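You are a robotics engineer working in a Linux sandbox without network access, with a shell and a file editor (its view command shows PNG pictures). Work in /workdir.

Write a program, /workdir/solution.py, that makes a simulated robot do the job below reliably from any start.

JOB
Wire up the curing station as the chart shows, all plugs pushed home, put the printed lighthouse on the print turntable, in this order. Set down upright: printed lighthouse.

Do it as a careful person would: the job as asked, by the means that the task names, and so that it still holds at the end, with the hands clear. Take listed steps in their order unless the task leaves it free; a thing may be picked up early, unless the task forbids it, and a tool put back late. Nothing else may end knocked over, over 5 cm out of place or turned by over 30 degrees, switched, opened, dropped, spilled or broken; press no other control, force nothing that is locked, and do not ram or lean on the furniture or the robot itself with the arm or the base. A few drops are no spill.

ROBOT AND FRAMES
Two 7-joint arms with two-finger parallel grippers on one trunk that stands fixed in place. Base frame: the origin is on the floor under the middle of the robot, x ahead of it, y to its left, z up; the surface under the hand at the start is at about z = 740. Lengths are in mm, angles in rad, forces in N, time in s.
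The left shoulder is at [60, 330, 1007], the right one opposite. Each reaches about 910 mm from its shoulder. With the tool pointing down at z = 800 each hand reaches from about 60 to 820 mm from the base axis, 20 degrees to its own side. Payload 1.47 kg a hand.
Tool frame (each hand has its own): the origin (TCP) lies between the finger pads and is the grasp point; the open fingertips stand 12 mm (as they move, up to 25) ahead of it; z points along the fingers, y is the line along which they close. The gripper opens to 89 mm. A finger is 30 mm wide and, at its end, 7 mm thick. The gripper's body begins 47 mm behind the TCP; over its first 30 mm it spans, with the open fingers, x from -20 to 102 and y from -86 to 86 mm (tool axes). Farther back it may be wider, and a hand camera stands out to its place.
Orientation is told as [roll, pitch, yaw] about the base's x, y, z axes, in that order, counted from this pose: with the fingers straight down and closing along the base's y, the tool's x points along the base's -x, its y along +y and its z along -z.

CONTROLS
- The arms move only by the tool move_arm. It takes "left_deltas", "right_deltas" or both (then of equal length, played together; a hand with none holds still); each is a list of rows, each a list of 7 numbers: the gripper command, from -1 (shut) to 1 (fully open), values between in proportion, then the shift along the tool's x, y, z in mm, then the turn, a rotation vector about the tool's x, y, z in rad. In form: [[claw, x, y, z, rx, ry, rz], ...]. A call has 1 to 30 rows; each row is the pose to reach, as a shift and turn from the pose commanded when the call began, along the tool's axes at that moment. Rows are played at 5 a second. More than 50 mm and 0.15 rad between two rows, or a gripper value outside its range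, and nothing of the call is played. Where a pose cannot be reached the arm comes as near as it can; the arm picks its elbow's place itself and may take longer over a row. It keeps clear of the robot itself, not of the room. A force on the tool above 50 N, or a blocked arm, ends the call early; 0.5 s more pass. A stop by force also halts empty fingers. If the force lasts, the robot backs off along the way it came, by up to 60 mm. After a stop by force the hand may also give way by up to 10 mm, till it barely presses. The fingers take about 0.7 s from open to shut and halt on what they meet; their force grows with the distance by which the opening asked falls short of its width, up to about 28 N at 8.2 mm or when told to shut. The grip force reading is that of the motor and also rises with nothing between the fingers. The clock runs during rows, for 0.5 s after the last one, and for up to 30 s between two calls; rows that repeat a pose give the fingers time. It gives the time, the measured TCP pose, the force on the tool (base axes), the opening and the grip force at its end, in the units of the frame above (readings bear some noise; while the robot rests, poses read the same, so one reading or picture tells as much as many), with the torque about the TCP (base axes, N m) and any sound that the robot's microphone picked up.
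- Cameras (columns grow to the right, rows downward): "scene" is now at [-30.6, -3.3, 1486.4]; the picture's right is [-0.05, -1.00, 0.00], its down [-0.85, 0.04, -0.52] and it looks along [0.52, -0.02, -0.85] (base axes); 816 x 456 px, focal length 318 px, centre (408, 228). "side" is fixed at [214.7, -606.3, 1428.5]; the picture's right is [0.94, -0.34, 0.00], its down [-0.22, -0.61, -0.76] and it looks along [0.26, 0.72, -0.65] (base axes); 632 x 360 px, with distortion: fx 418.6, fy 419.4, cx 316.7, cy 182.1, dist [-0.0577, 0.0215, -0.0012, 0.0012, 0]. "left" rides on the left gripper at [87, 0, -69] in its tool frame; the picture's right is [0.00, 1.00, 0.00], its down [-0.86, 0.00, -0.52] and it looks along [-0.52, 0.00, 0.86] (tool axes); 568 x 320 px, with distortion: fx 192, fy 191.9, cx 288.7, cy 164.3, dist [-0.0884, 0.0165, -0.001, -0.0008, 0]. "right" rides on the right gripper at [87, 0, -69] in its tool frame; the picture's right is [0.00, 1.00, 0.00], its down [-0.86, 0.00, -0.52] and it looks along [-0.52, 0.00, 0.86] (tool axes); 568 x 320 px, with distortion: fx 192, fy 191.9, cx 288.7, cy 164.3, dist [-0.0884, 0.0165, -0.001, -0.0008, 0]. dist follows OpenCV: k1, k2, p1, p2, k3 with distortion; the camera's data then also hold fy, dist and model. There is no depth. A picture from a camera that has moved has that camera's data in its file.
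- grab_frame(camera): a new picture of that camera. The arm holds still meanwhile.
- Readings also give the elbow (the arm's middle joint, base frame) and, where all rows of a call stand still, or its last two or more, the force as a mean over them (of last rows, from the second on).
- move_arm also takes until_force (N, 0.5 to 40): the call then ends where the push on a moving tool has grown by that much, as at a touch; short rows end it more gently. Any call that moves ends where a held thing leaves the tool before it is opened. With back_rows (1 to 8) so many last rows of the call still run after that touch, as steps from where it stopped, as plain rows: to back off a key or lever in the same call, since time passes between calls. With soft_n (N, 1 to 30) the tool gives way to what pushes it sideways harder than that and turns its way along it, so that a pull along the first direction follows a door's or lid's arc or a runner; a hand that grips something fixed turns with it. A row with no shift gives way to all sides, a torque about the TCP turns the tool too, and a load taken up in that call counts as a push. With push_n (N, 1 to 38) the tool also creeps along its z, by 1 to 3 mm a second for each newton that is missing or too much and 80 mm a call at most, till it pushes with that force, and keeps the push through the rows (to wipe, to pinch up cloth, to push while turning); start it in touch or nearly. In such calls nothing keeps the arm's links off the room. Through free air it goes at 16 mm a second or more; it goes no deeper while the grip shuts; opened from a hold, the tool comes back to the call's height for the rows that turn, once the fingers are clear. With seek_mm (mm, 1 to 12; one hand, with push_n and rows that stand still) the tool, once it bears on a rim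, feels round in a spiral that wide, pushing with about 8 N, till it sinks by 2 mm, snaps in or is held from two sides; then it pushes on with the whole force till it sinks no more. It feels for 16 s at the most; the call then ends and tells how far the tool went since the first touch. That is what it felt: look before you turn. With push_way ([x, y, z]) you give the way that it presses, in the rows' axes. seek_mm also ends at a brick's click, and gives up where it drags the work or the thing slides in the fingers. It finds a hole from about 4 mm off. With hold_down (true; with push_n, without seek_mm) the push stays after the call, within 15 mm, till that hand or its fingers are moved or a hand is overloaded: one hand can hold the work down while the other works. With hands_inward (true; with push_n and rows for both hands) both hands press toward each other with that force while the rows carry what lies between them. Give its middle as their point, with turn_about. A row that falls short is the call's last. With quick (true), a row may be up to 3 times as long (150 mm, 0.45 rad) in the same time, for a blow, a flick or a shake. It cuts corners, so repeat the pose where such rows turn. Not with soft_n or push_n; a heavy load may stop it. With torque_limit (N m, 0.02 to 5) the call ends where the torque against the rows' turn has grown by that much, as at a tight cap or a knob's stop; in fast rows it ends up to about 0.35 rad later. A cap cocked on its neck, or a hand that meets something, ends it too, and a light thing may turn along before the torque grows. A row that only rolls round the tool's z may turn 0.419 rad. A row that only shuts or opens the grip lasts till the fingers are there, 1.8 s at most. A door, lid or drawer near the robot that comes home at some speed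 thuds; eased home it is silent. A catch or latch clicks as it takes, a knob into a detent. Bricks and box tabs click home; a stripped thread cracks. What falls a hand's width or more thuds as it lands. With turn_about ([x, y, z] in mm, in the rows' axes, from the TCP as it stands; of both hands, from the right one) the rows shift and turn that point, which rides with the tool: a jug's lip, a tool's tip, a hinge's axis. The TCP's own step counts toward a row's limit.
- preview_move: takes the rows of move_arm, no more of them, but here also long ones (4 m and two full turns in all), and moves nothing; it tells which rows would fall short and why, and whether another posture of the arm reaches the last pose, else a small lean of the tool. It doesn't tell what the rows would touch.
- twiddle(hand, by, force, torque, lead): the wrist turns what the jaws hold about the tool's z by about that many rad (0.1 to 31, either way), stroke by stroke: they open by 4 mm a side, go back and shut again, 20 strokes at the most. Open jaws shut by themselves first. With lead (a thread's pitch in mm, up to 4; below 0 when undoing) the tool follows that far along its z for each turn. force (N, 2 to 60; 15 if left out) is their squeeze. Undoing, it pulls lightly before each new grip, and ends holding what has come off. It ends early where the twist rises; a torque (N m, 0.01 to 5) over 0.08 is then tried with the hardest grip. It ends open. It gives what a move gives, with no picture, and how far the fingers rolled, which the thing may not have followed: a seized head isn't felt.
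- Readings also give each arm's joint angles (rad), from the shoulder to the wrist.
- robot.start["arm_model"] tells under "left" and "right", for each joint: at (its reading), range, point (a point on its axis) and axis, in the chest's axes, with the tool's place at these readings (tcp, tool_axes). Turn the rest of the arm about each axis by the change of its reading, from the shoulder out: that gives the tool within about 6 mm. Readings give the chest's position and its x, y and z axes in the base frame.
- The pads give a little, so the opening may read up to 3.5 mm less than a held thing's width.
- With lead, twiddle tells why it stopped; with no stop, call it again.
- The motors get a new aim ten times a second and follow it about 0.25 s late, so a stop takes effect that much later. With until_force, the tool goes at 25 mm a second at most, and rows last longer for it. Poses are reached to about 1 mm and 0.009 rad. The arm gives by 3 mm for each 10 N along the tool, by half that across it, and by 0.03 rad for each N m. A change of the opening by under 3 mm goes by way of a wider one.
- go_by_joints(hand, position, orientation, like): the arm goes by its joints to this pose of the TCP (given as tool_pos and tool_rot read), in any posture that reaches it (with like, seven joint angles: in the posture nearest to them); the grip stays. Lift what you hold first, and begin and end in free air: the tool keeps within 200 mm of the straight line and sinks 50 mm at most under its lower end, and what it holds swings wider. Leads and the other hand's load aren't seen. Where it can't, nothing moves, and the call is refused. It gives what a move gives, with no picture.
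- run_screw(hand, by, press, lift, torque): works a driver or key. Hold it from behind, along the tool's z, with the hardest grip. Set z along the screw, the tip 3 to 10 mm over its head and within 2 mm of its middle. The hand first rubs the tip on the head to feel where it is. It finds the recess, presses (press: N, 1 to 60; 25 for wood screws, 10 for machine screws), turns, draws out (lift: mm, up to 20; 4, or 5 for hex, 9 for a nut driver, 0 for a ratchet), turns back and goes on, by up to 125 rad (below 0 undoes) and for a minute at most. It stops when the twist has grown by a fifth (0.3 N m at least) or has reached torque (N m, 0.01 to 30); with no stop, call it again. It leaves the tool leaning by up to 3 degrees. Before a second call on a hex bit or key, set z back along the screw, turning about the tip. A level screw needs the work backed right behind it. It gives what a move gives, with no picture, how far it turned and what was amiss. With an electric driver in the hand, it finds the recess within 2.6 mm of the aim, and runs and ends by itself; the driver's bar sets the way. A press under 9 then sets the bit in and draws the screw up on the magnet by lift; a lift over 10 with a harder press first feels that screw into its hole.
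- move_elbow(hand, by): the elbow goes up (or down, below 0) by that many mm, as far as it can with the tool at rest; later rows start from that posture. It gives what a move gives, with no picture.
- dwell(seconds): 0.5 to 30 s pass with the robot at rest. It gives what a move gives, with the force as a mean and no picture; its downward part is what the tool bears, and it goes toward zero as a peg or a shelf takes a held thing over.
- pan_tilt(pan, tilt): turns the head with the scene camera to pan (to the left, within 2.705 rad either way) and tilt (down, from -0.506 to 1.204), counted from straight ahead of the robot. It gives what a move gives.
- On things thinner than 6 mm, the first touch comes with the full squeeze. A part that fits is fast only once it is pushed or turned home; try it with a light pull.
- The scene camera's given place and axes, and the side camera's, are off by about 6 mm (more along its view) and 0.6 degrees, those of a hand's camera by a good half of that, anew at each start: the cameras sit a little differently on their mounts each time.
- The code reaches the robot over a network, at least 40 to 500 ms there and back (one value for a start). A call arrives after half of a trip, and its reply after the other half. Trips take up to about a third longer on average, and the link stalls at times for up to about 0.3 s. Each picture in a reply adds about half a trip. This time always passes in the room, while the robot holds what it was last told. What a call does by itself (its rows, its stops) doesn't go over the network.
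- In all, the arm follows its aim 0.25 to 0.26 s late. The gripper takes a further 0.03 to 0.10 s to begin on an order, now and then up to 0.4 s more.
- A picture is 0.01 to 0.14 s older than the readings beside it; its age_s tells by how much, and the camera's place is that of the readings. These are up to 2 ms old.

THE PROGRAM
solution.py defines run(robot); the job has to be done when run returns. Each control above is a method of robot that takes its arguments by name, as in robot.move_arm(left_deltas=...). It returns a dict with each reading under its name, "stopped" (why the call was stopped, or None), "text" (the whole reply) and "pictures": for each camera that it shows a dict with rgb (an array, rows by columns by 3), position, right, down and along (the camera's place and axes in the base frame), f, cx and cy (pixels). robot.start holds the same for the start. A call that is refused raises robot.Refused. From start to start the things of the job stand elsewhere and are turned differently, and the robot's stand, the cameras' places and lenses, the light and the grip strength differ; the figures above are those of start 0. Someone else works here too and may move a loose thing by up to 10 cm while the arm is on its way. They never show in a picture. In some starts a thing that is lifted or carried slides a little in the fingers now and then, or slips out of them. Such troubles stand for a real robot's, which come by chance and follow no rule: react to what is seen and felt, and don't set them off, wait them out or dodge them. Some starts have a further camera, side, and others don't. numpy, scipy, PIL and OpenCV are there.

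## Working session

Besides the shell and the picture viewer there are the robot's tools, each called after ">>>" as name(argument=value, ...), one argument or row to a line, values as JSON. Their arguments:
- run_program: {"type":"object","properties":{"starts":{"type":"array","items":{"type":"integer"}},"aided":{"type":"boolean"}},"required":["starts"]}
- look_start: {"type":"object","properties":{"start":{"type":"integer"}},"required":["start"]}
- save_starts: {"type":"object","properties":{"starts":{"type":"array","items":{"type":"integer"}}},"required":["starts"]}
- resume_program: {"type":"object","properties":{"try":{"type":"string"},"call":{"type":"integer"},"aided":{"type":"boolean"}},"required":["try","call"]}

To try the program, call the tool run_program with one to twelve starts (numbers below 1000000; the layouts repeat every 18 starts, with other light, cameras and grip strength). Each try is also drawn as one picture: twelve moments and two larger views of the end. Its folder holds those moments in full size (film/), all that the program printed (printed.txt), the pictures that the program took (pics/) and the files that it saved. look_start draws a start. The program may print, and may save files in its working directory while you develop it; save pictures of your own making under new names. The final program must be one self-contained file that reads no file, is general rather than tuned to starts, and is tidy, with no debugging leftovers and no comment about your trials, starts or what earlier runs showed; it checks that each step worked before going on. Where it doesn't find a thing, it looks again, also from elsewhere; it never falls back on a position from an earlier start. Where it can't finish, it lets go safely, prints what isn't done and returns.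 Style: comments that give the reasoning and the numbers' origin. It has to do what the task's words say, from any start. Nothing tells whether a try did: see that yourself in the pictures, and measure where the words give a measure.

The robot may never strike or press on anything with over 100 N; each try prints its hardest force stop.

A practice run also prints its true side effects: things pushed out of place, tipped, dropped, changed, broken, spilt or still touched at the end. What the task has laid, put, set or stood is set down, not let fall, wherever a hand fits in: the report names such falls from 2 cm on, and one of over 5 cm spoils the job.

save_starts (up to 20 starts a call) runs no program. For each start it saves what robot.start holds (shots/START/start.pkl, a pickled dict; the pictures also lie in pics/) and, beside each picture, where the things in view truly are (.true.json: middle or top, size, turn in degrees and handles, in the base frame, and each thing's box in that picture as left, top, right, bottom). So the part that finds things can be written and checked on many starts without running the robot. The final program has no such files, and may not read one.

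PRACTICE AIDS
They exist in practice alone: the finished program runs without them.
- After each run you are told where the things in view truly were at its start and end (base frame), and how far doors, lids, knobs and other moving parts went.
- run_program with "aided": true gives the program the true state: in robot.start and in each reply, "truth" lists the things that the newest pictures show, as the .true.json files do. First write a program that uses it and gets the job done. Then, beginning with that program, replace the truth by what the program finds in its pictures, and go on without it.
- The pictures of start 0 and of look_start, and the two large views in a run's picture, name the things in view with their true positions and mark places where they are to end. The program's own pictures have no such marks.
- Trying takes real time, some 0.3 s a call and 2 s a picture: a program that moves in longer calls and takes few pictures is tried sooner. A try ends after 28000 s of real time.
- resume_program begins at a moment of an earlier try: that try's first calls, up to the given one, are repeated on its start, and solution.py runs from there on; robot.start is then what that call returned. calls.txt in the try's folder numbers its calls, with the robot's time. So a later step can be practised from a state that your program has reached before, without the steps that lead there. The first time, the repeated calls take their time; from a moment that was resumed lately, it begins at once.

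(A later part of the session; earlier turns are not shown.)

```bash
cd /workdir && cat src/i_job.py
```

```text
# ---------------------------------------------------------------- the job
HOVER = 55.0                # over the grip: the camera then has 1.3 px to the mm on the plug
# TCP x, y (to the hand's own side), z, yaw (outward) and lean of the views of the sockets.
CALIBRATION_POSES = ((-150, 150, 140, -0.4, 0.5), (-70, 120, 98, 0.35, 0.1),
                     (-110, -20, 160, -0.2, 0.0), (-90, 60, 98, 0.0, 0.35))
# From the first pose both hand cameras together see the bench from its edge to the sockets.
SURVEY_POSES = ((-200, 120, 175, 0.0, 0.0), (-235, 200, 210, 0.0, 0.0), (-140, 160, 150, 0.0, 0.0))


def mirrored(hand, x, y, z, yaw, lean):
    return grip_frame([x, SIDE[hand] * y, z], SIDE[hand] * yaw, lean)


def get_bearings(arms):
    """Finds the station for each arm and returns the two sockets of each lead, left one first."""
    for pan, tilt in ((0.0, 0.95), (0.0, 0.75), (0.3, 0.9), (-0.3, 0.9)):
        try:
            arms.move_both({hand: arms.rise(hand) + [arms.parked(hand)] for hand in HANDS})
            arms.robot.pan_tilt(pan=pan, tilt=tilt)
            scene = View(arms.robot.grab_frame(camera='scene')['pictures']['scene'])
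            station = find_station(scene)
            rows = read_chart(scene)
            views = {hand: [] for hand in HANDS}
            for hand in HANDS:
                arms.station[hand], arms.opening[hand] = station, 0.0
                for pose in CALIBRATION_POSES:
                    arms.move_alone(hand, mirrored(hand, *pose))
                    views[hand].append(arms.look(hand))
                    if len(views[hand]) == 1:
                        arms.station[hand] = shift_station(views[hand][0], station)
                station, arms.mount[hand] = calibrate(views[hand], arms.station[hand])
                arms.station[hand] = station
                arms.move(hand, mirrored(hand, -175, 260, 175, 0.0, 0.0))
                dbg(hand, station, arms.mount[hand].round(3))  #dbg
            devices = ring_colours(views['left'] + views['right'])
            return {colour: sorted((port, devices[colour]), reverse=True) for colour, port in zip(rows, PORT_Y)}
        except Trouble as trouble:
            print(f'Looking again: {trouble}.')
    raise Trouble('the station and its chart could not be made out')


# How a move is made: the plug as it lies, the hand, and whether that takes it with the pin towards the camera.
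Step = namedtuple('Step', 'cost move plug hand backwards grasp')


def frame_of(plug):
    """A planned plug's frame: on the bench, or just before its socket."""
    if plug.seated:
        return seat(plug.place.imag, Wiring.PIN_DEPTH + 28.0)
    return level_frame(plug.place.real, plug.place.imag, PLUG_HALF_WIDTH, plug.yaw)


def lean_for(plug):
    return lean_at(plug.place.imag) if plug.seated else LEAN


class Wiring:
    ROUNDS = 36             # a dozen moves, and room for new tries at each
    PIN_DEPTH = PIN_TIP - PLUG_HALF_LENGTH - 1.0
    LOW, HIGH = 62.0, 200.0     # a carried plug: just over the seated ones, and with its whole cable in the air
    SPAN = 280.0            # from plug to plug; beyond that the cable begins to pull
    TENSION = 4.0           # N; a lead that slides freely needs far less

    def __init__(self, arms, sockets):
        self.arms, self.sockets = arms, sockets
        self.colours = {y: colour for colour, ys in sockets.items() for y in ys}
        self.filled = set()
        self.tries = []         # colour and place of each plug that has been reached for

    def missing(self):
        return [f'the {colour} lead\'s {"timer" if y in PORT_Y else "device"} end'
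                for y, colour in self.colours.items() if y not in self.filled]

    def run(self, lighthouse):
        looks = 0
        for _ in range(self.ROUNDS):
            try:
                survey = self.survey(SURVEY_POSES[looks % len(SURVEY_POSES)])
                if not self.missing():
                    if self.check_seats():
                        return
                elif lighthouse.in_the_way(survey.views):
                    lighthouse.bring(onto_turntable=False)
                elif len(survey.courses) < len(LEADS) and looks < len(SURVEY_POSES) - 1:
                    looks += 1          # a plug is hidden; if it is from everywhere, the others may uncover it
                else:
                    looks += 1
                    planner = Planner(survey, self.arms.shoulders)
                    step = self.choose(survey, planner)
                    looks = 0
                    self.take_step(step, survey, planner)
            except Trouble as trouble:
                print(f'Trying anew: {trouble}.')
                self.let_go()
        raise Trouble('the wiring does not come right')

    def survey(self, pose):
        arms = self.arms
        arms.opening.update(left=0.0, right=0.0)        # shut fingers hide the least
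        for hand in sorted(HANDS, key=lambda hand: SIDE[hand] * arms.grip(hand).place[1]):
            arms.move(hand, *arms.rise(hand), mirrored(hand, *pose))    # first the hand that is nearer the other's side
        if max(map(arms.gap, HANDS)) > 2.0:
            raise Trouble('a lead hangs in the fingers')
        survey = Survey([arms.look(hand) for hand in HANDS], self.sockets)
        dbg_survey(self.arms, survey)  #dbg
        self.filled = survey.filled
        return survey

    # ------------------------------------------------------------ which plug next
    def choose(self, survey, planner):
        """The first step of the best plan that an arm can make."""
        arms, barred = self.arms, set()

        @functools.lru_cache(None)
        def surroundings(colour, end):
            return Surroundings(survey.views, survey.plugs[colour][end])

        @functools.lru_cache(None)
        def takings(colour, end, lean):
            """The ways of taking a plug: cost, hand, backwards, grasp."""
            plug, found = survey.plugs[colour][end], []
            tries = sum(name == colour and norm(place - plug.place) < 25 for name, place in self.tries)
            for backwards in (False, True):
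                grasp = surroundings(colour, end).grasp(lean, backwards)
                for hand in HANDS:
                    # The wrist turns little inward; the long way round twists the lead.
                    awkward = 3.0 * ramp(-SIDE[hand] * grasp.grip.yaw, 0.6, 1.6) + 4.0 * backwards
                    found.append((grasp.cost + awkward + 1.5 * tries, hand, backwards, grasp))
            dbg('   option', colour, end, lean, 'grasp', round(found[0][3].cost, 2), 'tries', tries)  #dbg
            return found

        def best_step(move):
            plug, goal = survey.plugs[move.colour][move.end], frame_of(move.goal)
            steps = []
            for cost, hand, backwards, grasp in takings(move.colour, move.end, lean_for(move.goal)):
                stretch = arms.stretch(hand, [plug.place, goal.place]).max()
                if (backwards and move.goal.seated or (hand, backwards, move) in barred
                        or (hand, backwards, move.colour, move.end) in barred):
                    cost = np.inf
                steps.append(Step(cost + stretch / 5000 + 6.0 * ramp(stretch, 700, 900), move, plug, hand, backwards, grasp))
            return min(steps, key=lambda step: step.cost)

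        for _ in range(12):
            moves = planner.plan(lambda move: best_step(move).cost)
            if not moves:
                break
            step = best_step(moves[0])
            grip = step.grasp.grip
            way = [at_height(grip, TRAVEL_Z), step.grasp.entry, grip]
            goal = seat(step.move.goal.place.imag, -3.0) if step.move.goal.seated else frame_of(step.move.goal)
            onward = [grip_for(frame, grip.relate(step.plug)) for frame in self.flight(survey, step.move, step.plug) + [goal]]
            if clears_station(onward[-2]) and arms.reaches(arms.alone(step.hand, way + onward)):
                return step
            whole = not arms.reaches(arms.alone(step.hand, way))
            barred.add((step.hand, step.backwards, *(step.move[:2] if whole else [step.move])))
        raise Trouble('no plug can be taken as things are seen from here')

    def flight(self, survey, move, start):
        """The frames through which a plug is carried, up to just before or over its goal.

        Lifted high and drawn back, it peels its cable off the bench and lets it down anew, on top of
        all else.  But a cable that lies under another would lift that, so then the plug stays low.
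        """
        other, goal = survey.plugs[move.colour][1 - move.end].place, frame_of(move.goal)
        free = survey.free_length(move.colour, move.end)
        peeled = free == LEAD_LENGTH
        # Turning near the boxes would swing the hand against them.
        last = shifted(goal, -20.0 * AHEAD) if move.goal.seated else goal
        frames = []
        for frame in (start, last):
            z = self.HIGH if peeled else np.clip(0.5 * free, self.LOW, 110.0)
            back = min(0.35 * z * peeled, max(frame.place[0] + 240.0, 0.0))
            frame = shifted(Frame(frame.place, euler(0.0, 0.0, frame.yaw)), -back * AHEAD)
            room = np.sqrt(max(self.SPAN ** 2 - norm((frame.place - other)[:2]) ** 2, 0.0))
            frames.append(at_height(frame, np.clip(other[2] + room, self.LOW, z)))
        return frames + ([raised(last, 20.0), goal] if move.goal.seated else [raised(goal, 22.0)])

    # ------------------------------------------------------------ one plug
    def take_step(self, step, survey, planner):
        arms, move, hand = self.arms, step.move, step.hand
        dbg_step(step, planner, survey)  #dbg
        self.tries.append((move.colour, step.plug.place))
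        plug, views = self.sight_plug(step, survey)
        grasp = Surroundings(views, plug).grasp(lean_for(move.goal), step.backwards)
        if not np.isfinite(grasp.cost):
            raise Trouble(f'the {move.colour} plug lies too near the boxes')
        dbg('   grasp', round(grasp.cost, 2), grasp.opening, plug.relate(grasp.entry), 'covered', grasp.covered)  #dbg
        held = self.pick_plug(hand, move.colour, plug, grasp)
        flight = [grip_for(frame, held) for frame in self.flight(survey, move, plug)]
        if arms.move(hand, *flight, step=25.0, until_force=self.TENSION):
            print(f'The {move.colour} lead is caught.')
            self.lay_down(hand, grasp.grip)
        elif not move.goal.seated:
            self.lay_down(hand, grip_for(frame_of(move.goal), held))
        elif not self.plug_in(hand, held, move.goal.place.imag):
            self.lay_down(hand, grip_for(frame_of(planner.spot_instead(move)), held))

    def sight_plug(self, step, survey):
        """Brings the hand over the plug; returns the plug's frame as seen from near, and the views."""
        arms, hand, colour = self.arms, step.hand, step.move.colour
        arms.opening[hand] = PLUG_OPENING
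        hover = raised(step.grasp.grip, HOVER)
        arms.move_alone(hand, at_height(hover, TRAVEL_Z), hover)
        near = [arms.look(hand)]
        plug = fit_shape(near, colour, PLUG, step.plug, (6, 6, 0, 0, 0, 0.2), (9.0, 3.5))
        if likeness(near, colour, PLUG, plug) < 0.66 or norm(plug.place - step.plug.place) > 9.0:
            raise Trouble(f'the {colour} plug is no longer where it was')

        def lies_flat():
            return plug.place[2] < PLUG_HALF_WIDTH + 1.3 and abs(plug.rise) < 0.06

        plug = fit_shape(survey.views + near, colour, PLUG, plug, (3, 3, 3, 0, 0.1, 0.1), (3.5,))
        dbg('   3 views', plug); dbg_truth(self.arms, colour)  #dbg
        if not lies_flat():
            # It may rest on a cable; a second near view, from the side, tells its height and tilt.
            beside = [raised(shifted(hover, way * 70.0 * hover.axes[:, 1]), 10.0) for way in (-1, 1)]
            arms.move(hand, min(beside, key=lambda frame: frame.place[0] + 0.3 * arms.stretch(hand, frame.place)))
            near.append(arms.look(hand))
            arms.move(hand, hover)
            plug = fit_shape(near, colour, PLUG, plug, (3, 3, 3, 0, 0.1, 0.1), (3.5,))
            dbg('   2 near views', plug)  #dbg
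        if lies_flat():
            flat = level_frame(*plug.place[:2], PLUG_HALF_WIDTH, plug.yaw)
            plug = fit_shape(near, colour, PLUG, flat, (3, 3, 0, 0, 0, 0.1), (3.5,))
        return plug, survey.views + near

    def pick_plug(self, hand, colour, plug, grasp):
        """Takes the plug off the bench and returns its frame in the grip."""
        arms, grip = self.arms, grasp.grip
        arms.opening[hand] = grasp.opening
        arms.move(hand, at_height(grasp.entry, arms.grip(hand).place[2]), raised(grasp.entry, 24.0), step=15.0)
        if arms.move(hand, grasp.entry, step=4.0, until_force=4.0):
            if arms.grip(hand).place[2] > grasp.entry.place[2] + 5.0:
                raise Trouble(f'the fingers met something over the {colour} plug')
            # They stand on a cable; a little higher they let it lie and still reach the plug.
            grip = at_height(grip, arms.grip(hand).place[2] + 1.0)
            arms.move(hand, at_height(grasp.entry, grip.place[2]), step=4.0)
        if norm((grip.place - grasp.entry.place)[:2]) > 3.0:
            arms.move(hand, grip, step=4.0, until_force=6.0)

        # The plug may have been nudged on the way, so the last word is that of a new picture.
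        for corrections in range(3):
            view, here = arms.look(hand), arms.grip(hand)
            now = fit_shape([view], colour, PLUG, plug, (6, 4, 0, 0, 0, 0.2))
            wanted = at_height(now.carry(plug.relate(grip)), here.place[2])
            miss = here.relate(wanted)
            dbg('   before closing', now, round(likeness([view], colour, PLUG, now), 2), 'miss', miss)  #dbg
            if likeness([view], colour, PLUG, now) < 0.6 or abs(miss.place[1]) > 7.0 or abs(miss.yaw) > 0.5:
                raise Trouble(f'the {colour} plug is not between the fingers')
            if abs(miss.place[0]) < 2.5:
                break
            if corrections == 2:
                raise Trouble(f'the {colour} plug gives way before the fingers')
            arms.move(hand, wanted, step=4.0, until_force=6.0)
        # The body is 14 mm wide.  A first closing to just that finds a stray cable without crushing it.
        for opening in (13.0, 0.0):
            arms.set_fingers(hand, opening)
            if not 12.5 < arms.gap(hand) < 14.8:
                raise Trouble(f'the fingers did not close on the {colour} plug alone')

        # Closing centres the plug and turns it into line; its place along the fingers stays.
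        here = arms.grip(hand)
        held = here.relate(now)
        held = Frame(held.place * [1, 0, 1], euler(0.0, -held.rise, np.pi * (held.axes[0, 0] < 0)))
        way = [raised(here, 4.0)]
        if grasp.covered:       # the nose is drawn out from under the cable before it is lifted
            way.append(shifted(way[0], -35.0 * heading(here.yaw)))
        arms.move(hand, *way, raised(way[-1], 20.0), step=12.0)
        return held

    def plug_in(self, hand, held, y):
        """Pushes the plug that is held before its socket home; False if it is still in the hand."""
        arms, colour = self.arms, self.colours[y]
        if arms.gap(hand) < 11.0:
            raise Trouble(f'the {colour} plug slipped out of the fingers')
        view, here = arms.look(hand), arms.grip(hand)
        now = fit_shape([view], colour, PLUG, here.carry(held), (4, 0.5, 0, 0, 0, 0))
        dbg('   in hand', held, 'slip', here.carry(held).relate(now), round(likeness([view], colour, PLUG, now), 2)); dbg_truth(self.arms, colour, hand)  #dbg
        if likeness([view], colour, PLUG, now) < 0.6 or norm(here.carry(held).place - now.place) > 5.0:
            print(f'The {colour} plug has shifted in the fingers.')
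            return False
        held = here.relate(now)

        def out():
            """How far the plug is out of home, if it has kept its place in the fingers."""
            return seat(y).place[0] - arms.grip(hand).outer(held.place)[0]

        arms.heard = ''
        if not arms.move(hand, grip_for(seat(y, self.PIN_DEPTH + 5.0), held), step=5.0, until_force=8.0):
            # Firm enough for the catch, but a pin that meets the rim does not shift the plug in the grip.
            arms.move(hand, grip_for(seat(y, self.PIN_DEPTH + 2.0), held), grip_for(seat(y, -9.0), held),
                      step=2.0, until_force=15.0)
            if 'snap' not in arms.heard:
                dbg('   SEEK from', round(out(), 1))  #dbg
                arms.ease(hand)
                arms.seek(hand)
            arms.ease(hand)
        snapped, left_out = 'snap' in arms.heard, out()
        dbg('   home', snapped, 'depth', round(left_out, 1))  #dbg
        if not snapped and left_out > 4.0:
            print(f'The {colour} plug did not go in.')
            arms.move(hand, shifted(arms.grip(hand), -45.0 * AHEAD), step=8.0)
            return False
        self.release(hand, PLUG_OPENING)
        if not snapped or left_out > 2.5:
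            self.check_seat(hand, arms.look(hand), y)
        return True

    def release(self, hand, opening):
        self.arms.set_fingers(hand, opening)
        self.arms.move(hand, raised(self.arms.grip(hand), 45.0), step=20.0)

    def drop_off(self, hand):
        """Lets go on the bench.  The cable turns a freed plug, which then jams between narrow fingers."""
        arms, low = self.arms, self.arms.grip(hand)
        for opening in (45.0, 70.0):
            self.release(hand, opening)
            arms.set_fingers(hand, 9.0)
            if arms.gap(hand) < 11.0:
                return
            arms.move(hand, low, step=5.0, until_force=3.0)
        self.release(hand, 70.0)

    def lay_down(self, hand, grip):
        arms = self.arms
        here = arms.grip(hand)
        if norm((here.place - grip.place)[:2]) > 10.0:
            z = max(here.place[2], grip.place[2] + self.LOW)
            arms.move(hand, at_height(here, z), at_height(grip, z), raised(grip, 22.0), step=20.0)
        arms.move(hand, raised(grip, -3.0), step=4.0, until_force=3.0)
        self.drop_off(hand)

    def let_go(self):
        """After a setback: lays a plug that is still held on the bench and lifts the hands."""
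        arms = self.arms
        for hand in HANDS:
            here = arms.grip(hand)
            try:
                if arms.opening[hand] == 0.0 and arms.gap(hand) > 2.0 and here.place[2] > 45.0:
                    clear = shifted(here, min(-90.0 - here.place[0], 0.0) * AHEAD)
                    arms.move(hand, clear, step=10.0)
                    arms.move(hand, at_height(clear, tip_drop(here.rise) + DEEP), step=5.0, until_force=3.0)
                    self.drop_off(hand)
                elif here.place[2] < 45.0 and here.place[0] < -50.0:
                    self.drop_off(hand)
                elif here.place[2] < 85.0:
                    self.release(hand, PLUG_OPENING)
            except Trouble as trouble:
                print(f'While letting go: {trouble}.')

    # ------------------------------------------------------------ are they home?
    def check_seat(self, hand, view, y):
        """Tells whether the view shows the plug home; if not, it is pushed in again."""
        arms, colour = self.arms, self.colours[y]
        plug = fit_shape([view], colour, PLUG, seat(y), (4, 1, 0, 0, 0, 0.05))
        out = seat(y).place[0] - plug.place[0]
        dbg('   seat', colour, y, 'out', round(out, 2), plug, round(likeness([view], colour, PLUG, plug), 2))  #dbg
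        if likeness([view], colour, PLUG, plug) < 0.5:
            raise Trouble(f'the {colour} plug is not in its socket')
        if out < 1.5:
            return True
        print(f'Pushing the {colour} plug home again.')
        grip = plug_grip(seat(y, min(out, 4.0) + 1.0), lean_at(y))
        arms.opening[hand] = PLUG_OPENING
        arms.move(hand, at_height(grip, arms.grip(hand).place[2]), raised(grip, 26.0), step=20.0)
        if arms.move(hand, grip, step=4.0, until_force=4.0):
            raise Trouble(f'the fingers met something beside the {colour} plug')
        arms.set_fingers(hand, 0.0)
        arms.move(hand, shifted(grip, 20.0 * AHEAD), step=2.0, until_force=20.0)
        arms.ease(hand)
        self.release(hand, PLUG_OPENING)
        return False

    def check_seats(self):
        """Looks at every plug from near, since a pull on a cable can draw one out a little."""
        arms, sound = self.arms, True
        arms.opening.update(left=0.0, right=0.0)
        for ys in np.reshape(sorted(self.colours, reverse=True), (-1, 2)):
            hand = min(HANDS, key=lambda hand: arms.stretch(hand, ring_at(ys.mean())))
            arms.move_alone(hand, grip_frame([-50.0, ys.mean(), TRAVEL_Z], 0.0, LEAN), grip_frame([-50.0, ys.mean(), 105.0], 0.0, LEAN))
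            view = arms.look(hand)
            dbg_truth(self.arms)  #dbg
            sound &= all([self.check_seat(hand, view, y) for y in ys])
        return sound
```

```bash
cd /workdir && cat src/a_head.py src/e_survey.py src/f_grasp.py
```

```text
"""Wire the curing station as its chart shows, then stand the lighthouse on the turntable."""
import functools
import itertools
from collections import namedtuple

import cv2
import numpy as np
from scipy import ndimage, sparse
from scipy.optimize import least_squares
from scipy.sparse.csgraph import dijkstra
from scipy.spatial.transform import Rotation

# ---------------------------------------------------------------- the bench and its things (mm)
# The station's boxes are screwed down in one row.  All work is planned in the station's frame:
# origin on the bench under the middle of the timer's front, x into the boxes, y along the row.
# Sizes were measured by triangulation with the hand cameras.
BENCH_Z = 740.0                                 # in the base frame; the sockets refine it
RING_Z, PIN_Z = 35.2, 35.8                      # height of a socket's ring and of a seated plug
PORT_Y = (69.0, 23.0, -23.0, -69.0)             # timer ports 1 to 4
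DEVICE_Y = (290.0, 170.0, -170.0, -290.0)       # the devices' sockets
SOCKET_Y = PORT_Y + DEVICE_Y
RING_RADIUS, HOLE_RADIUS = 11.0, 3.4

# Hue (degrees), chroma (against the white-balanced bench) and allowed hue error of each colour.
# Red and yellow get a narrow gate because the wood of the bench's edge lies between them.
COLOURS = {'red': (2, 0.68, 14), 'yellow': (48, 0.82, 11), 'green': (132, 0.35, 30),
           'blue': (-138, 0.55, 20), 'purple': (-95, 0.30, 17)}
LEADS = ('red', 'yellow', 'green', 'blue')
HANDS = ('left', 'right')
SIDE = {'left': 1.0, 'right': -1.0}
TOOL_DOWN = np.diag([-1.0, 1.0, -1.0])          # tool axes at roll = pitch = yaw = 0
AHEAD, LEFT, UP = np.eye(3)


class Trouble(Exception):
    """A step did not work out; the caller looks again and tries anew."""


def turned(rotvec):
    return Rotation.from_rotvec(rotvec).as_matrix()


def euler(roll, pitch, yaw):
    return Rotation.from_euler('xyz', [roll, pitch, yaw]).as_matrix()


def heading(yaw):
    return np.array([np.cos(yaw), np.sin(yaw), 0.0])


def wrap(angle):
    return (angle + np.pi) % (2 * np.pi) - np.pi


def norm(vector):
    return float(np.linalg.norm(vector))


class Frame:
    """A place with three axes (the columns of a matrix)."""

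    def __init__(self, place=np.zeros(3), axes=np.eye(3)):
        self.place, self.axes = np.array(place, float), axes

    def outer(self, points):
        """Points given in this frame, told in the frame that it stands in."""
        return self.place + np.asarray(points) @ self.axes.T

    def inner(self, points):
        return (np.asarray(points) - self.place) @ self.axes

    def carry(self, frame):
        return Frame(self.outer(frame.place), self.axes @ frame.axes)

    def relate(self, frame):
        return Frame(self.inner(frame.place), self.axes.T @ frame.axes)

    def nudged(self, step):
        """This frame shifted and turned (rotation vector) along its own axes."""
        return self.carry(Frame(step[:3], turned(step[3:])))

    @property
    def yaw(self):
        return float(np.arctan2(self.axes[1, 0], self.axes[0, 0]))

    @property
    def rise(self):
        """The angle by which the x axis points above level."""
        return float(np.arcsin(np.clip(self.axes[2, 0], -1, 1)))


def level_frame(x, y, z, yaw):
    return Frame([x, y, z], euler(0.0, 0.0, yaw))


# ---------------------------------------------------------------- how the leads lie
# A lead's course runs from the nose of one plug to that of the other, in equal links.
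LEAD_LENGTH, LINKS, CABLE_RADIUS = 458.0, 36, 1.8
PLUG_TAIL = 24.0            # from a plug's middle to the end of its strain relief


class Crossings(namedtuple('Crossings', 'first second sign')):
    """For each crossing: how many links along the two courses it is, and +1 if the second comes from the right."""

    def where(self, chosen):
        return Crossings(self.first[chosen], self.second[chosen], self.sign[chosen])


def free_links(below, end):
    """How many links it is from one end of a lead to the first of these crossings."""
    return np.abs(below.first - end * LINKS).min(initial=LINKS)


def crossings(first, second):
    """Where two courses (complex x + iy) cross, as seen from above."""
    apart = second - first[:, None]
    # How far to the left of each link of the one course each point of the other lies.
    of_first = ((first[1:] - first[:-1]).conj()[:, None] * apart[:-1]).imag
    of_second = ((second[:-1] - second[1:]).conj() * apart[:, :-1]).imag
    i, j = np.nonzero((of_first[:, :-1] * of_first[:, 1:] < 0) & (of_second[:-1] * of_second[1:] < 0))
    return Crossings(i + of_second[i, j] / (of_second[i, j] - of_second[i + 1, j]),
                     j + of_first[i, j] / (of_first[i, j] - of_first[i, j + 1]), np.sign(of_first[i, j + 1]))


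def flat(points):
    """Places on the bench as complex numbers."""
    return points[..., 0] + 1j * points[..., 1]


def along(points, links):
    """The points of a course so many links from its start."""
    return np.stack([np.interp(links, range(len(points)), column) for column in points.T], -1)


def evenly(points, count):
    lengths = np.concatenate([[0.0], np.cumsum(np.linalg.norm(np.diff(points, axis=0), axis=1))])
    return along(points, np.interp(np.linspace(0, lengths[-1], count), lengths, range(len(points))))


def cheapest_way(costs, start, end):
    """The cost and the cells (rows, columns) of the cheapest way across a map of costs."""
    cells = np.arange(costs.size).reshape(costs.shape)
    pairs = ((cells[1:], cells[:-1], 1.0), (cells[:, 1:], cells[:, :-1], 1.0),
             (cells[1:, 1:], cells[:-1, :-1], 1.41), (cells[1:, :-1], cells[:-1, 1:], 1.41))
    here, there = (np.concatenate([pair[k].ravel() for pair in pairs]) for k in (0, 1))
    lengths = np.concatenate([np.full(pair[0].size, pair[2]) for pair in pairs])
    graph = sparse.csr_matrix((lengths * (costs.flat[here] + costs.flat[there]), (here, there)), (costs.size,) * 2)
    totals, before = dijkstra(graph, False, cells[end], return_predecessors=True)
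    way = [cells[start]]
    while way[-1] != cells[end]:
        way.append(before[way[-1]])
    return totals[cells[start]], np.unravel_index(way, costs.shape)


def along_sight(view, points, z):
    """The points moved along the view's lines of sight to the height z."""
    eye = view.camera.place
    return eye + (points - eye) * (z - eye[2]) / (points[..., 2:] - eye[2])


def line_in(view, colour, tails):
    """The way from tail to tail that leaves the colour the least in one view, and its cost."""
    ground = bench_level(CABLE_RADIUS) + 20.0 * AHEAD       # raised things show farther off
    shown = view.at_points(view.colour(colour), ground).clip(0, 1)
    covered, unseen = (view.at_points(gain * view.hidden(colour), ground, 1.0) for gain in (1, 0))
    # A gap is likeliest out of the picture or over the bench's edge, then behind something else.
    gaps = np.where((unseen > 0.5) | (ground[..., 0] < BENCH_EDGE), 0.3, 3.0 - 2.0 * covered)
    ends = [np.unravel_index(np.linalg.norm(ground - end, axis=2).argmin(), shown.shape)
            for end in along_sight(view, tails, CABLE_RADIUS)]
    cost, cells = cheapest_way(0.05 * (1.1 - shown) + gaps * np.clip((0.3 - shown) / 0.2, 0, 1), *ends)
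    return cost, ground[cells]


class Survey:
    """What two or more views show of the leads: plugs, courses, and which lies over which."""
    HEIGHTS = (7.0, 13.0, 20.0, 28.0, 36.0, 46.0)

    def __init__(self, views, sockets):
        self.views, self.sockets = views, sockets
        self.filled = {y for colour in LEADS for y in sockets[colour]
                       if max(likeness(views, colour, PLUG, seat(y, out)) for out in (0.0, 4.0)) > 0.55}
        layers = np.array([agreed(views, LEADS, bench_level(z)) for z in self.HEIGHTS]).swapaxes(0, 1)
        self.plugs, self.courses = {}, {}       # both from the end that belongs in the left socket
        for colour, layer in zip(LEADS, layers):
            loose = self.loose_plugs(colour, layer)
            plugs = [seat(y) if y in self.filled else loose.pop() if loose else None for y in sockets[colour]]
            if None in plugs:
                continue
            course = self.trace(colour, plugs)
            # A lead is bent to a U.  It is not twisted if the plug on the U's left goes to the left socket.
            if self.filled.isdisjoint(sockets[colour]) and self.turning(course) < 0:
                plugs, course = plugs[::-1], course[::-1]
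            self.plugs[colour], self.courses[colour] = plugs, course
        self.below = {}         # for each two leads, the crossings at which the first is the lower one
        for a, b in itertools.combinations(self.courses, 2):
            met, top = self.first_on_top(a, b)
            self.below[a, b], self.below[b, a] = met.where(~top), Crossings(met.second, met.first, -met.sign).where(top)

    def free_length(self, colour, end):
        """How far it is along a lead from one end to where it first passes under another."""
        links = [free_links(met, end) for (lower, _), met in self.below.items() if lower == colour]
        return LEAD_LENGTH * (min(links, default=LINKS) / LINKS)

    @staticmethod
    def turning(course):
        steps = np.diff(flat(course))
        return np.angle(steps[1:] / steps[:-1]).sum()

    def loose_plugs(self, colour, layers):
        taken = [seat(y).place for y in self.sockets[colour] if y in self.filled]
        wanted, found = 2 - len(taken), []
        for place in blobs(layers, self.HEIGHTS, 4.0, 7):
            if sum(score > 0.8 for score, _ in found) >= wanted:
                break
            if all(norm(place - other) > 13.0 for other in taken):
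                plug, score = plug_near(self.views, colour, place)
                if score > 0.55 and all(norm(plug.place - other) > 12.0 for other in taken):
                    found.append((score, plug))
                    taken.append(plug.place)
        for score, plug in found: dbg('  ', colour, plug, round(score, 2))  #dbg
        return [plug for _, plug in sorted(found, key=lambda pair: -pair[0])[:wanted]]

    def trace(self, colour, plugs):
        """A lead's course.  The view that shows most of it gives its line, the others its height."""
        tails = np.array([plug.outer([-PLUG_TAIL - 4.0, 0.0, 0.0]) for plug in plugs])
        _, line, view = min(((*line_in(view, colour, tails), view) for view in self.views), key=lambda found: found[0])
        line = evenly(ndimage.gaussian_filter1d(line, 1.5, 0, mode='nearest'), 2 + len(line) // 2)
        heights = np.arange(CABLE_RADIUS, 48.0, 1.5)
        points = along_sight(view, line[:, None], heights[:, None])
        misses = [1 - np.maximum(other.at_points(other.colour(colour), points) / 0.8,
                                 0.7 * other.at_points(other.hidden(colour), points, 1.0)).clip(0, 1)
                  for other in self.views if other is not view]
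        ends = [(row, np.abs(heights - tail[2]).argmin()) for row, tail in zip((0, len(line) - 1), tails)]
        # Where the views cannot tell the height, the cable is taken to sink to the bench.
        _, cells = cheapest_way(np.mean(misses, 0) + 0.5 + 0.006 * heights, *ends)
        cable = ndimage.gaussian_filter1d(points[cells], 1.0, 0, mode='nearest')
        noses = [plug.outer([[PLUG_HALF_LENGTH, 0.0, 0.0], [-PLUG_TAIL, 0.0, 0.0]]) for plug in plugs]
        return evenly(np.concatenate([noses[0], cable, noses[1][::-1]]), LINKS + 1)

    def broken(self, colour, link, reach, other):
        """How clearly the views show the other colour breaking this lead's line near a link."""
        points = along(self.courses[colour], np.clip(link + np.linspace(-reach, reach, 25), 0, LINKS))
        side = np.cross(UP, np.gradient(points, axis=0))
        side /= np.linalg.norm(side, axis=1, keepdims=True) + 1e-9
        strip = points[:, None] + np.arange(-3.5, 3.6, 0.7)[:, None] * side[:, None]
        total = weights = 1e-9
        for view in self.views:
            own, foreign = (view.at_points(view.colour(name), strip).max(1) for name in (colour, other))
            weight = view.scale_at(points[12]) ** 2 * min(own.max(), foreign.max(), 0.5)
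            total += weight * np.max((1 - own / (own.max() + 1e-9)) * np.clip(foreign / 0.3, 0, 1))
            weights += weight
        return total / weights

    def first_on_top(self, first, second):
        """The crossings of two leads, and for each whether the first lead is the upper one."""
        met = crossings(flat(self.courses[first]), flat(self.courses[second]))
        tops = []
        for s, t in zip(met.first, met.second):
            # The stretch that is judged ends halfway to the next crossing of the same two.
            reach = np.clip(0.5 * np.abs(met.first[met.first != s] - s).min(initial=9.0), 0.8, 1.6)
            higher = along(self.courses[first], s)[2] - along(self.courses[second], t)[2]
            score = self.broken(second, t, reach, first) - self.broken(first, s, reach, second) + (higher / 10.0) ** 3
            dbg('      cross', first, second, along(self.courses[first], s).round(), round(higher, 1), round(score, 2))  #dbg
            tops.append(score > 0)
        return met, np.array(tops, bool)


# ---------------------------------------------------------------- planning a grasp
# A grip frame has its origin at the TCP; unturned, the fingers point down, close along y, and the
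# hand camera is behind (-x).  The narrowly opened fingertips end this far below the TCP.
FINGER_LENGTH, FINGER_HALF_WIDTH, FINGER_THICKNESS = 24.7, 15.0, 7.0
TIPS_BEHIND = 5.0           # of a plug's middle, so that its nose stands 3 mm out of the fingers
DEEP, SHALLOW = 1.4, 4.8    # fingertips over the bench; the second clears a 3.6 mm cable
PLUG_OPENING = 24.0
# The hand bulges 46 mm forward above the fingers, so it leans back while it plugs in: a little to
# miss the fan, which stands 25 mm behind the fronts, and more for the lamp's panel, flush with them.
LEAN, LAMP_LEAN, LAMP_Y = 0.12, 0.35, DEVICE_Y[3]

# The fingers come down at the entry and close at the grip; covered: a cable lies over the nose.
Grasp = namedtuple('Grasp', 'cost opening entry grip covered')


def lean_at(y):
    return LAMP_LEAN if y == LAMP_Y else LEAN


def grip_frame(place, yaw=0.0, lean=0.0):
    """With lean the fingertips point forward, away from the camera."""
    return Frame(place, euler(0.0, -lean, yaw))


def shifted(frame, by):
    return Frame(frame.place + by, frame.axes)


def raised(frame, by):
    return shifted(frame, by * UP)


def at_height(frame, z):
    return raised(frame, z - frame.place[2])


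def tip_drop(lean):
    """How far the fingers' lowest corner lies under the TCP."""
    return FINGER_LENGTH * np.cos(lean) + FINGER_HALF_WIDTH * abs(np.sin(lean))


def plug_grip(plug, lean):
    """The grip that takes in nearly the whole height of a plug's body."""
    return plug.carry(grip_frame([-TIPS_BEHIND - FINGER_LENGTH * np.sin(lean), 0.0,
                                  DEEP - PLUG_HALF_WIDTH + tip_drop(lean)], 0.0, lean))


def grip_for(target, held):
    """The grip frame that brings a thing, held as given, to the target frame."""
    return target.carry(held.relate(Frame()))


def clears_station(grip):
    """Whether fingers, knuckles, body and camera stay off the boxes and what stands on them."""
    points = [[x, side * y, z] for side in (-1, 1) for x, y, z in (
        (15, 21, -25), (-15, 21, -25), (18, 36, 20), (-18, 36, 20), (20, 55, 47), (-20, 55, 47),
        (25, 65, 77), (-25, 65, 77), (46, 15, 85), (40, 45, 110), (-102, 45, 47), (-110, 45, 80))]
    x, y, z = grip.outer(points).T
    # The boxes are 70 high, knob and plates 82, fan and lamp 165.
    boxes = (np.abs(y) < 350) & ((x > -2) & (z < 72) | (x > 12) & (z < 84))
    tall = (x > 22) & (np.abs(y - 170) < 55) | (x > 0) & (np.abs(y + 315) < 40)
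    return not np.any(boxes | tall & (z < 165))


class Surroundings:
    """What lies round a plug, mapped along and across it: flat on the bench, and raised."""
    STEP = 1.5
    ALONG, ACROSS = np.arange(-90.0, 90.1, STEP), np.arange(-30.0, 30.1, STEP)

    def __init__(self, views, plug):
        self.plug = plug
        ground = level_frame(*plug.place[:2], max(plug.place[2] - PLUG_HALF_WIDTH, 0.0), plug.yaw)
        layers = [agreed(views, COLOURS, ground.outer(grid(z * UP, AHEAD, self.ALONG, LEFT, self.ACROSS)), plug).max(0)
                  for z in np.arange(2.0, 45.0, 3.0)]
        self.low, self.high = (ndimage.uniform_filter(np.max(part, 0), 2) for part in (layers[:2], layers[2:]))

    def grasp(self, lean, backwards=False):
        """The best way for the fingers to get round the plug.

        They come down where nothing raised lies under them and slide along the plug, which pushes a
        cable that lies over it out of the way.  They pass over cables that are flat on the bench.
        """
        way = -1 if backwards else 1
        low, high = self.low[::way, ::way], self.high[::way, ::way]
        covered = high[(self.ALONG > 0) & (self.ALONG < 30)][:, np.abs(self.ACROSS) < 14].max() > 0.3
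        # The footprint of a fingertip, with 1 to 2 mm to spare all round.
        size = round((2 * FINGER_HALF_WIDTH + 4) / self.STEP), round((FINGER_THICKNESS + 1) / self.STEP)
        low, high = ndimage.maximum_filter(low, size), ndimage.maximum_filter(high, size)
        tilt = way * np.clip(self.plug.rise, -0.2, 0.2)
        grip = plug_grip(Frame(self.plug.place, euler(0.0, -tilt, self.plug.yaw + np.pi * backwards)), lean)

        def under_fingers(layer, slide, aside, opening):
            across = aside + np.array([-0.5, 0.5]) * (opening + FINGER_THICKNESS)
            return float(layer[np.searchsorted(self.ALONG + self.STEP / 2, slide - TIPS_BEHIND),
                               np.searchsorted(self.ACROSS + self.STEP / 2, across)].max())

        def frame_at(slide, aside, tips):
            frame = shifted(grip, euler(0.0, 0.0, grip.yaw) @ [slide, aside, 0.0])
            return at_height(frame, max(grip.place[2], tips + tip_drop(grip.rise)))

        best = Grasp(np.inf, PLUG_OPENING, grip, grip, covered)
        for slide in np.arange(-60.0, 55.0, 3.0):
            end = np.clip(slide, -6.0, 0.0)
            if not (clears_station(frame_at(slide, 0.0, DEEP)) and clears_station(frame_at(end, 0.0, DEEP))):
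                continue
            for opening, aside in ((PLUG_OPENING, 0.0), (20.0, 0.0), (PLUG_OPENING, -2.5), (PLUG_OPENING, 2.5)):
                blocked = np.clip(under_fingers(high, slide, aside, opening) - 0.2, 0, 0.3) / 0.3
                flat = slide == end and max(under_fingers(low, slide, aside, opening), blocked) < 0.25
                tips = DEEP if flat else SHALLOW
                # Steeply leaning fingers that are also shallow would hold little more than an edge.
                cost = (4.0 * blocked + abs(slide) / 60 + 0.6 * (slide != end) + 0.1 * (aside != 0 or opening < PLUG_OPENING)
                        + 1.5 * (lean > LEAN and not flat))
                if cost < best.cost:
                    best = Grasp(cost, opening, frame_at(slide, aside, tips), frame_at(end, 0.0, tips),
                                 covered or (slide < end and blocked < 0.3))
        return best
```

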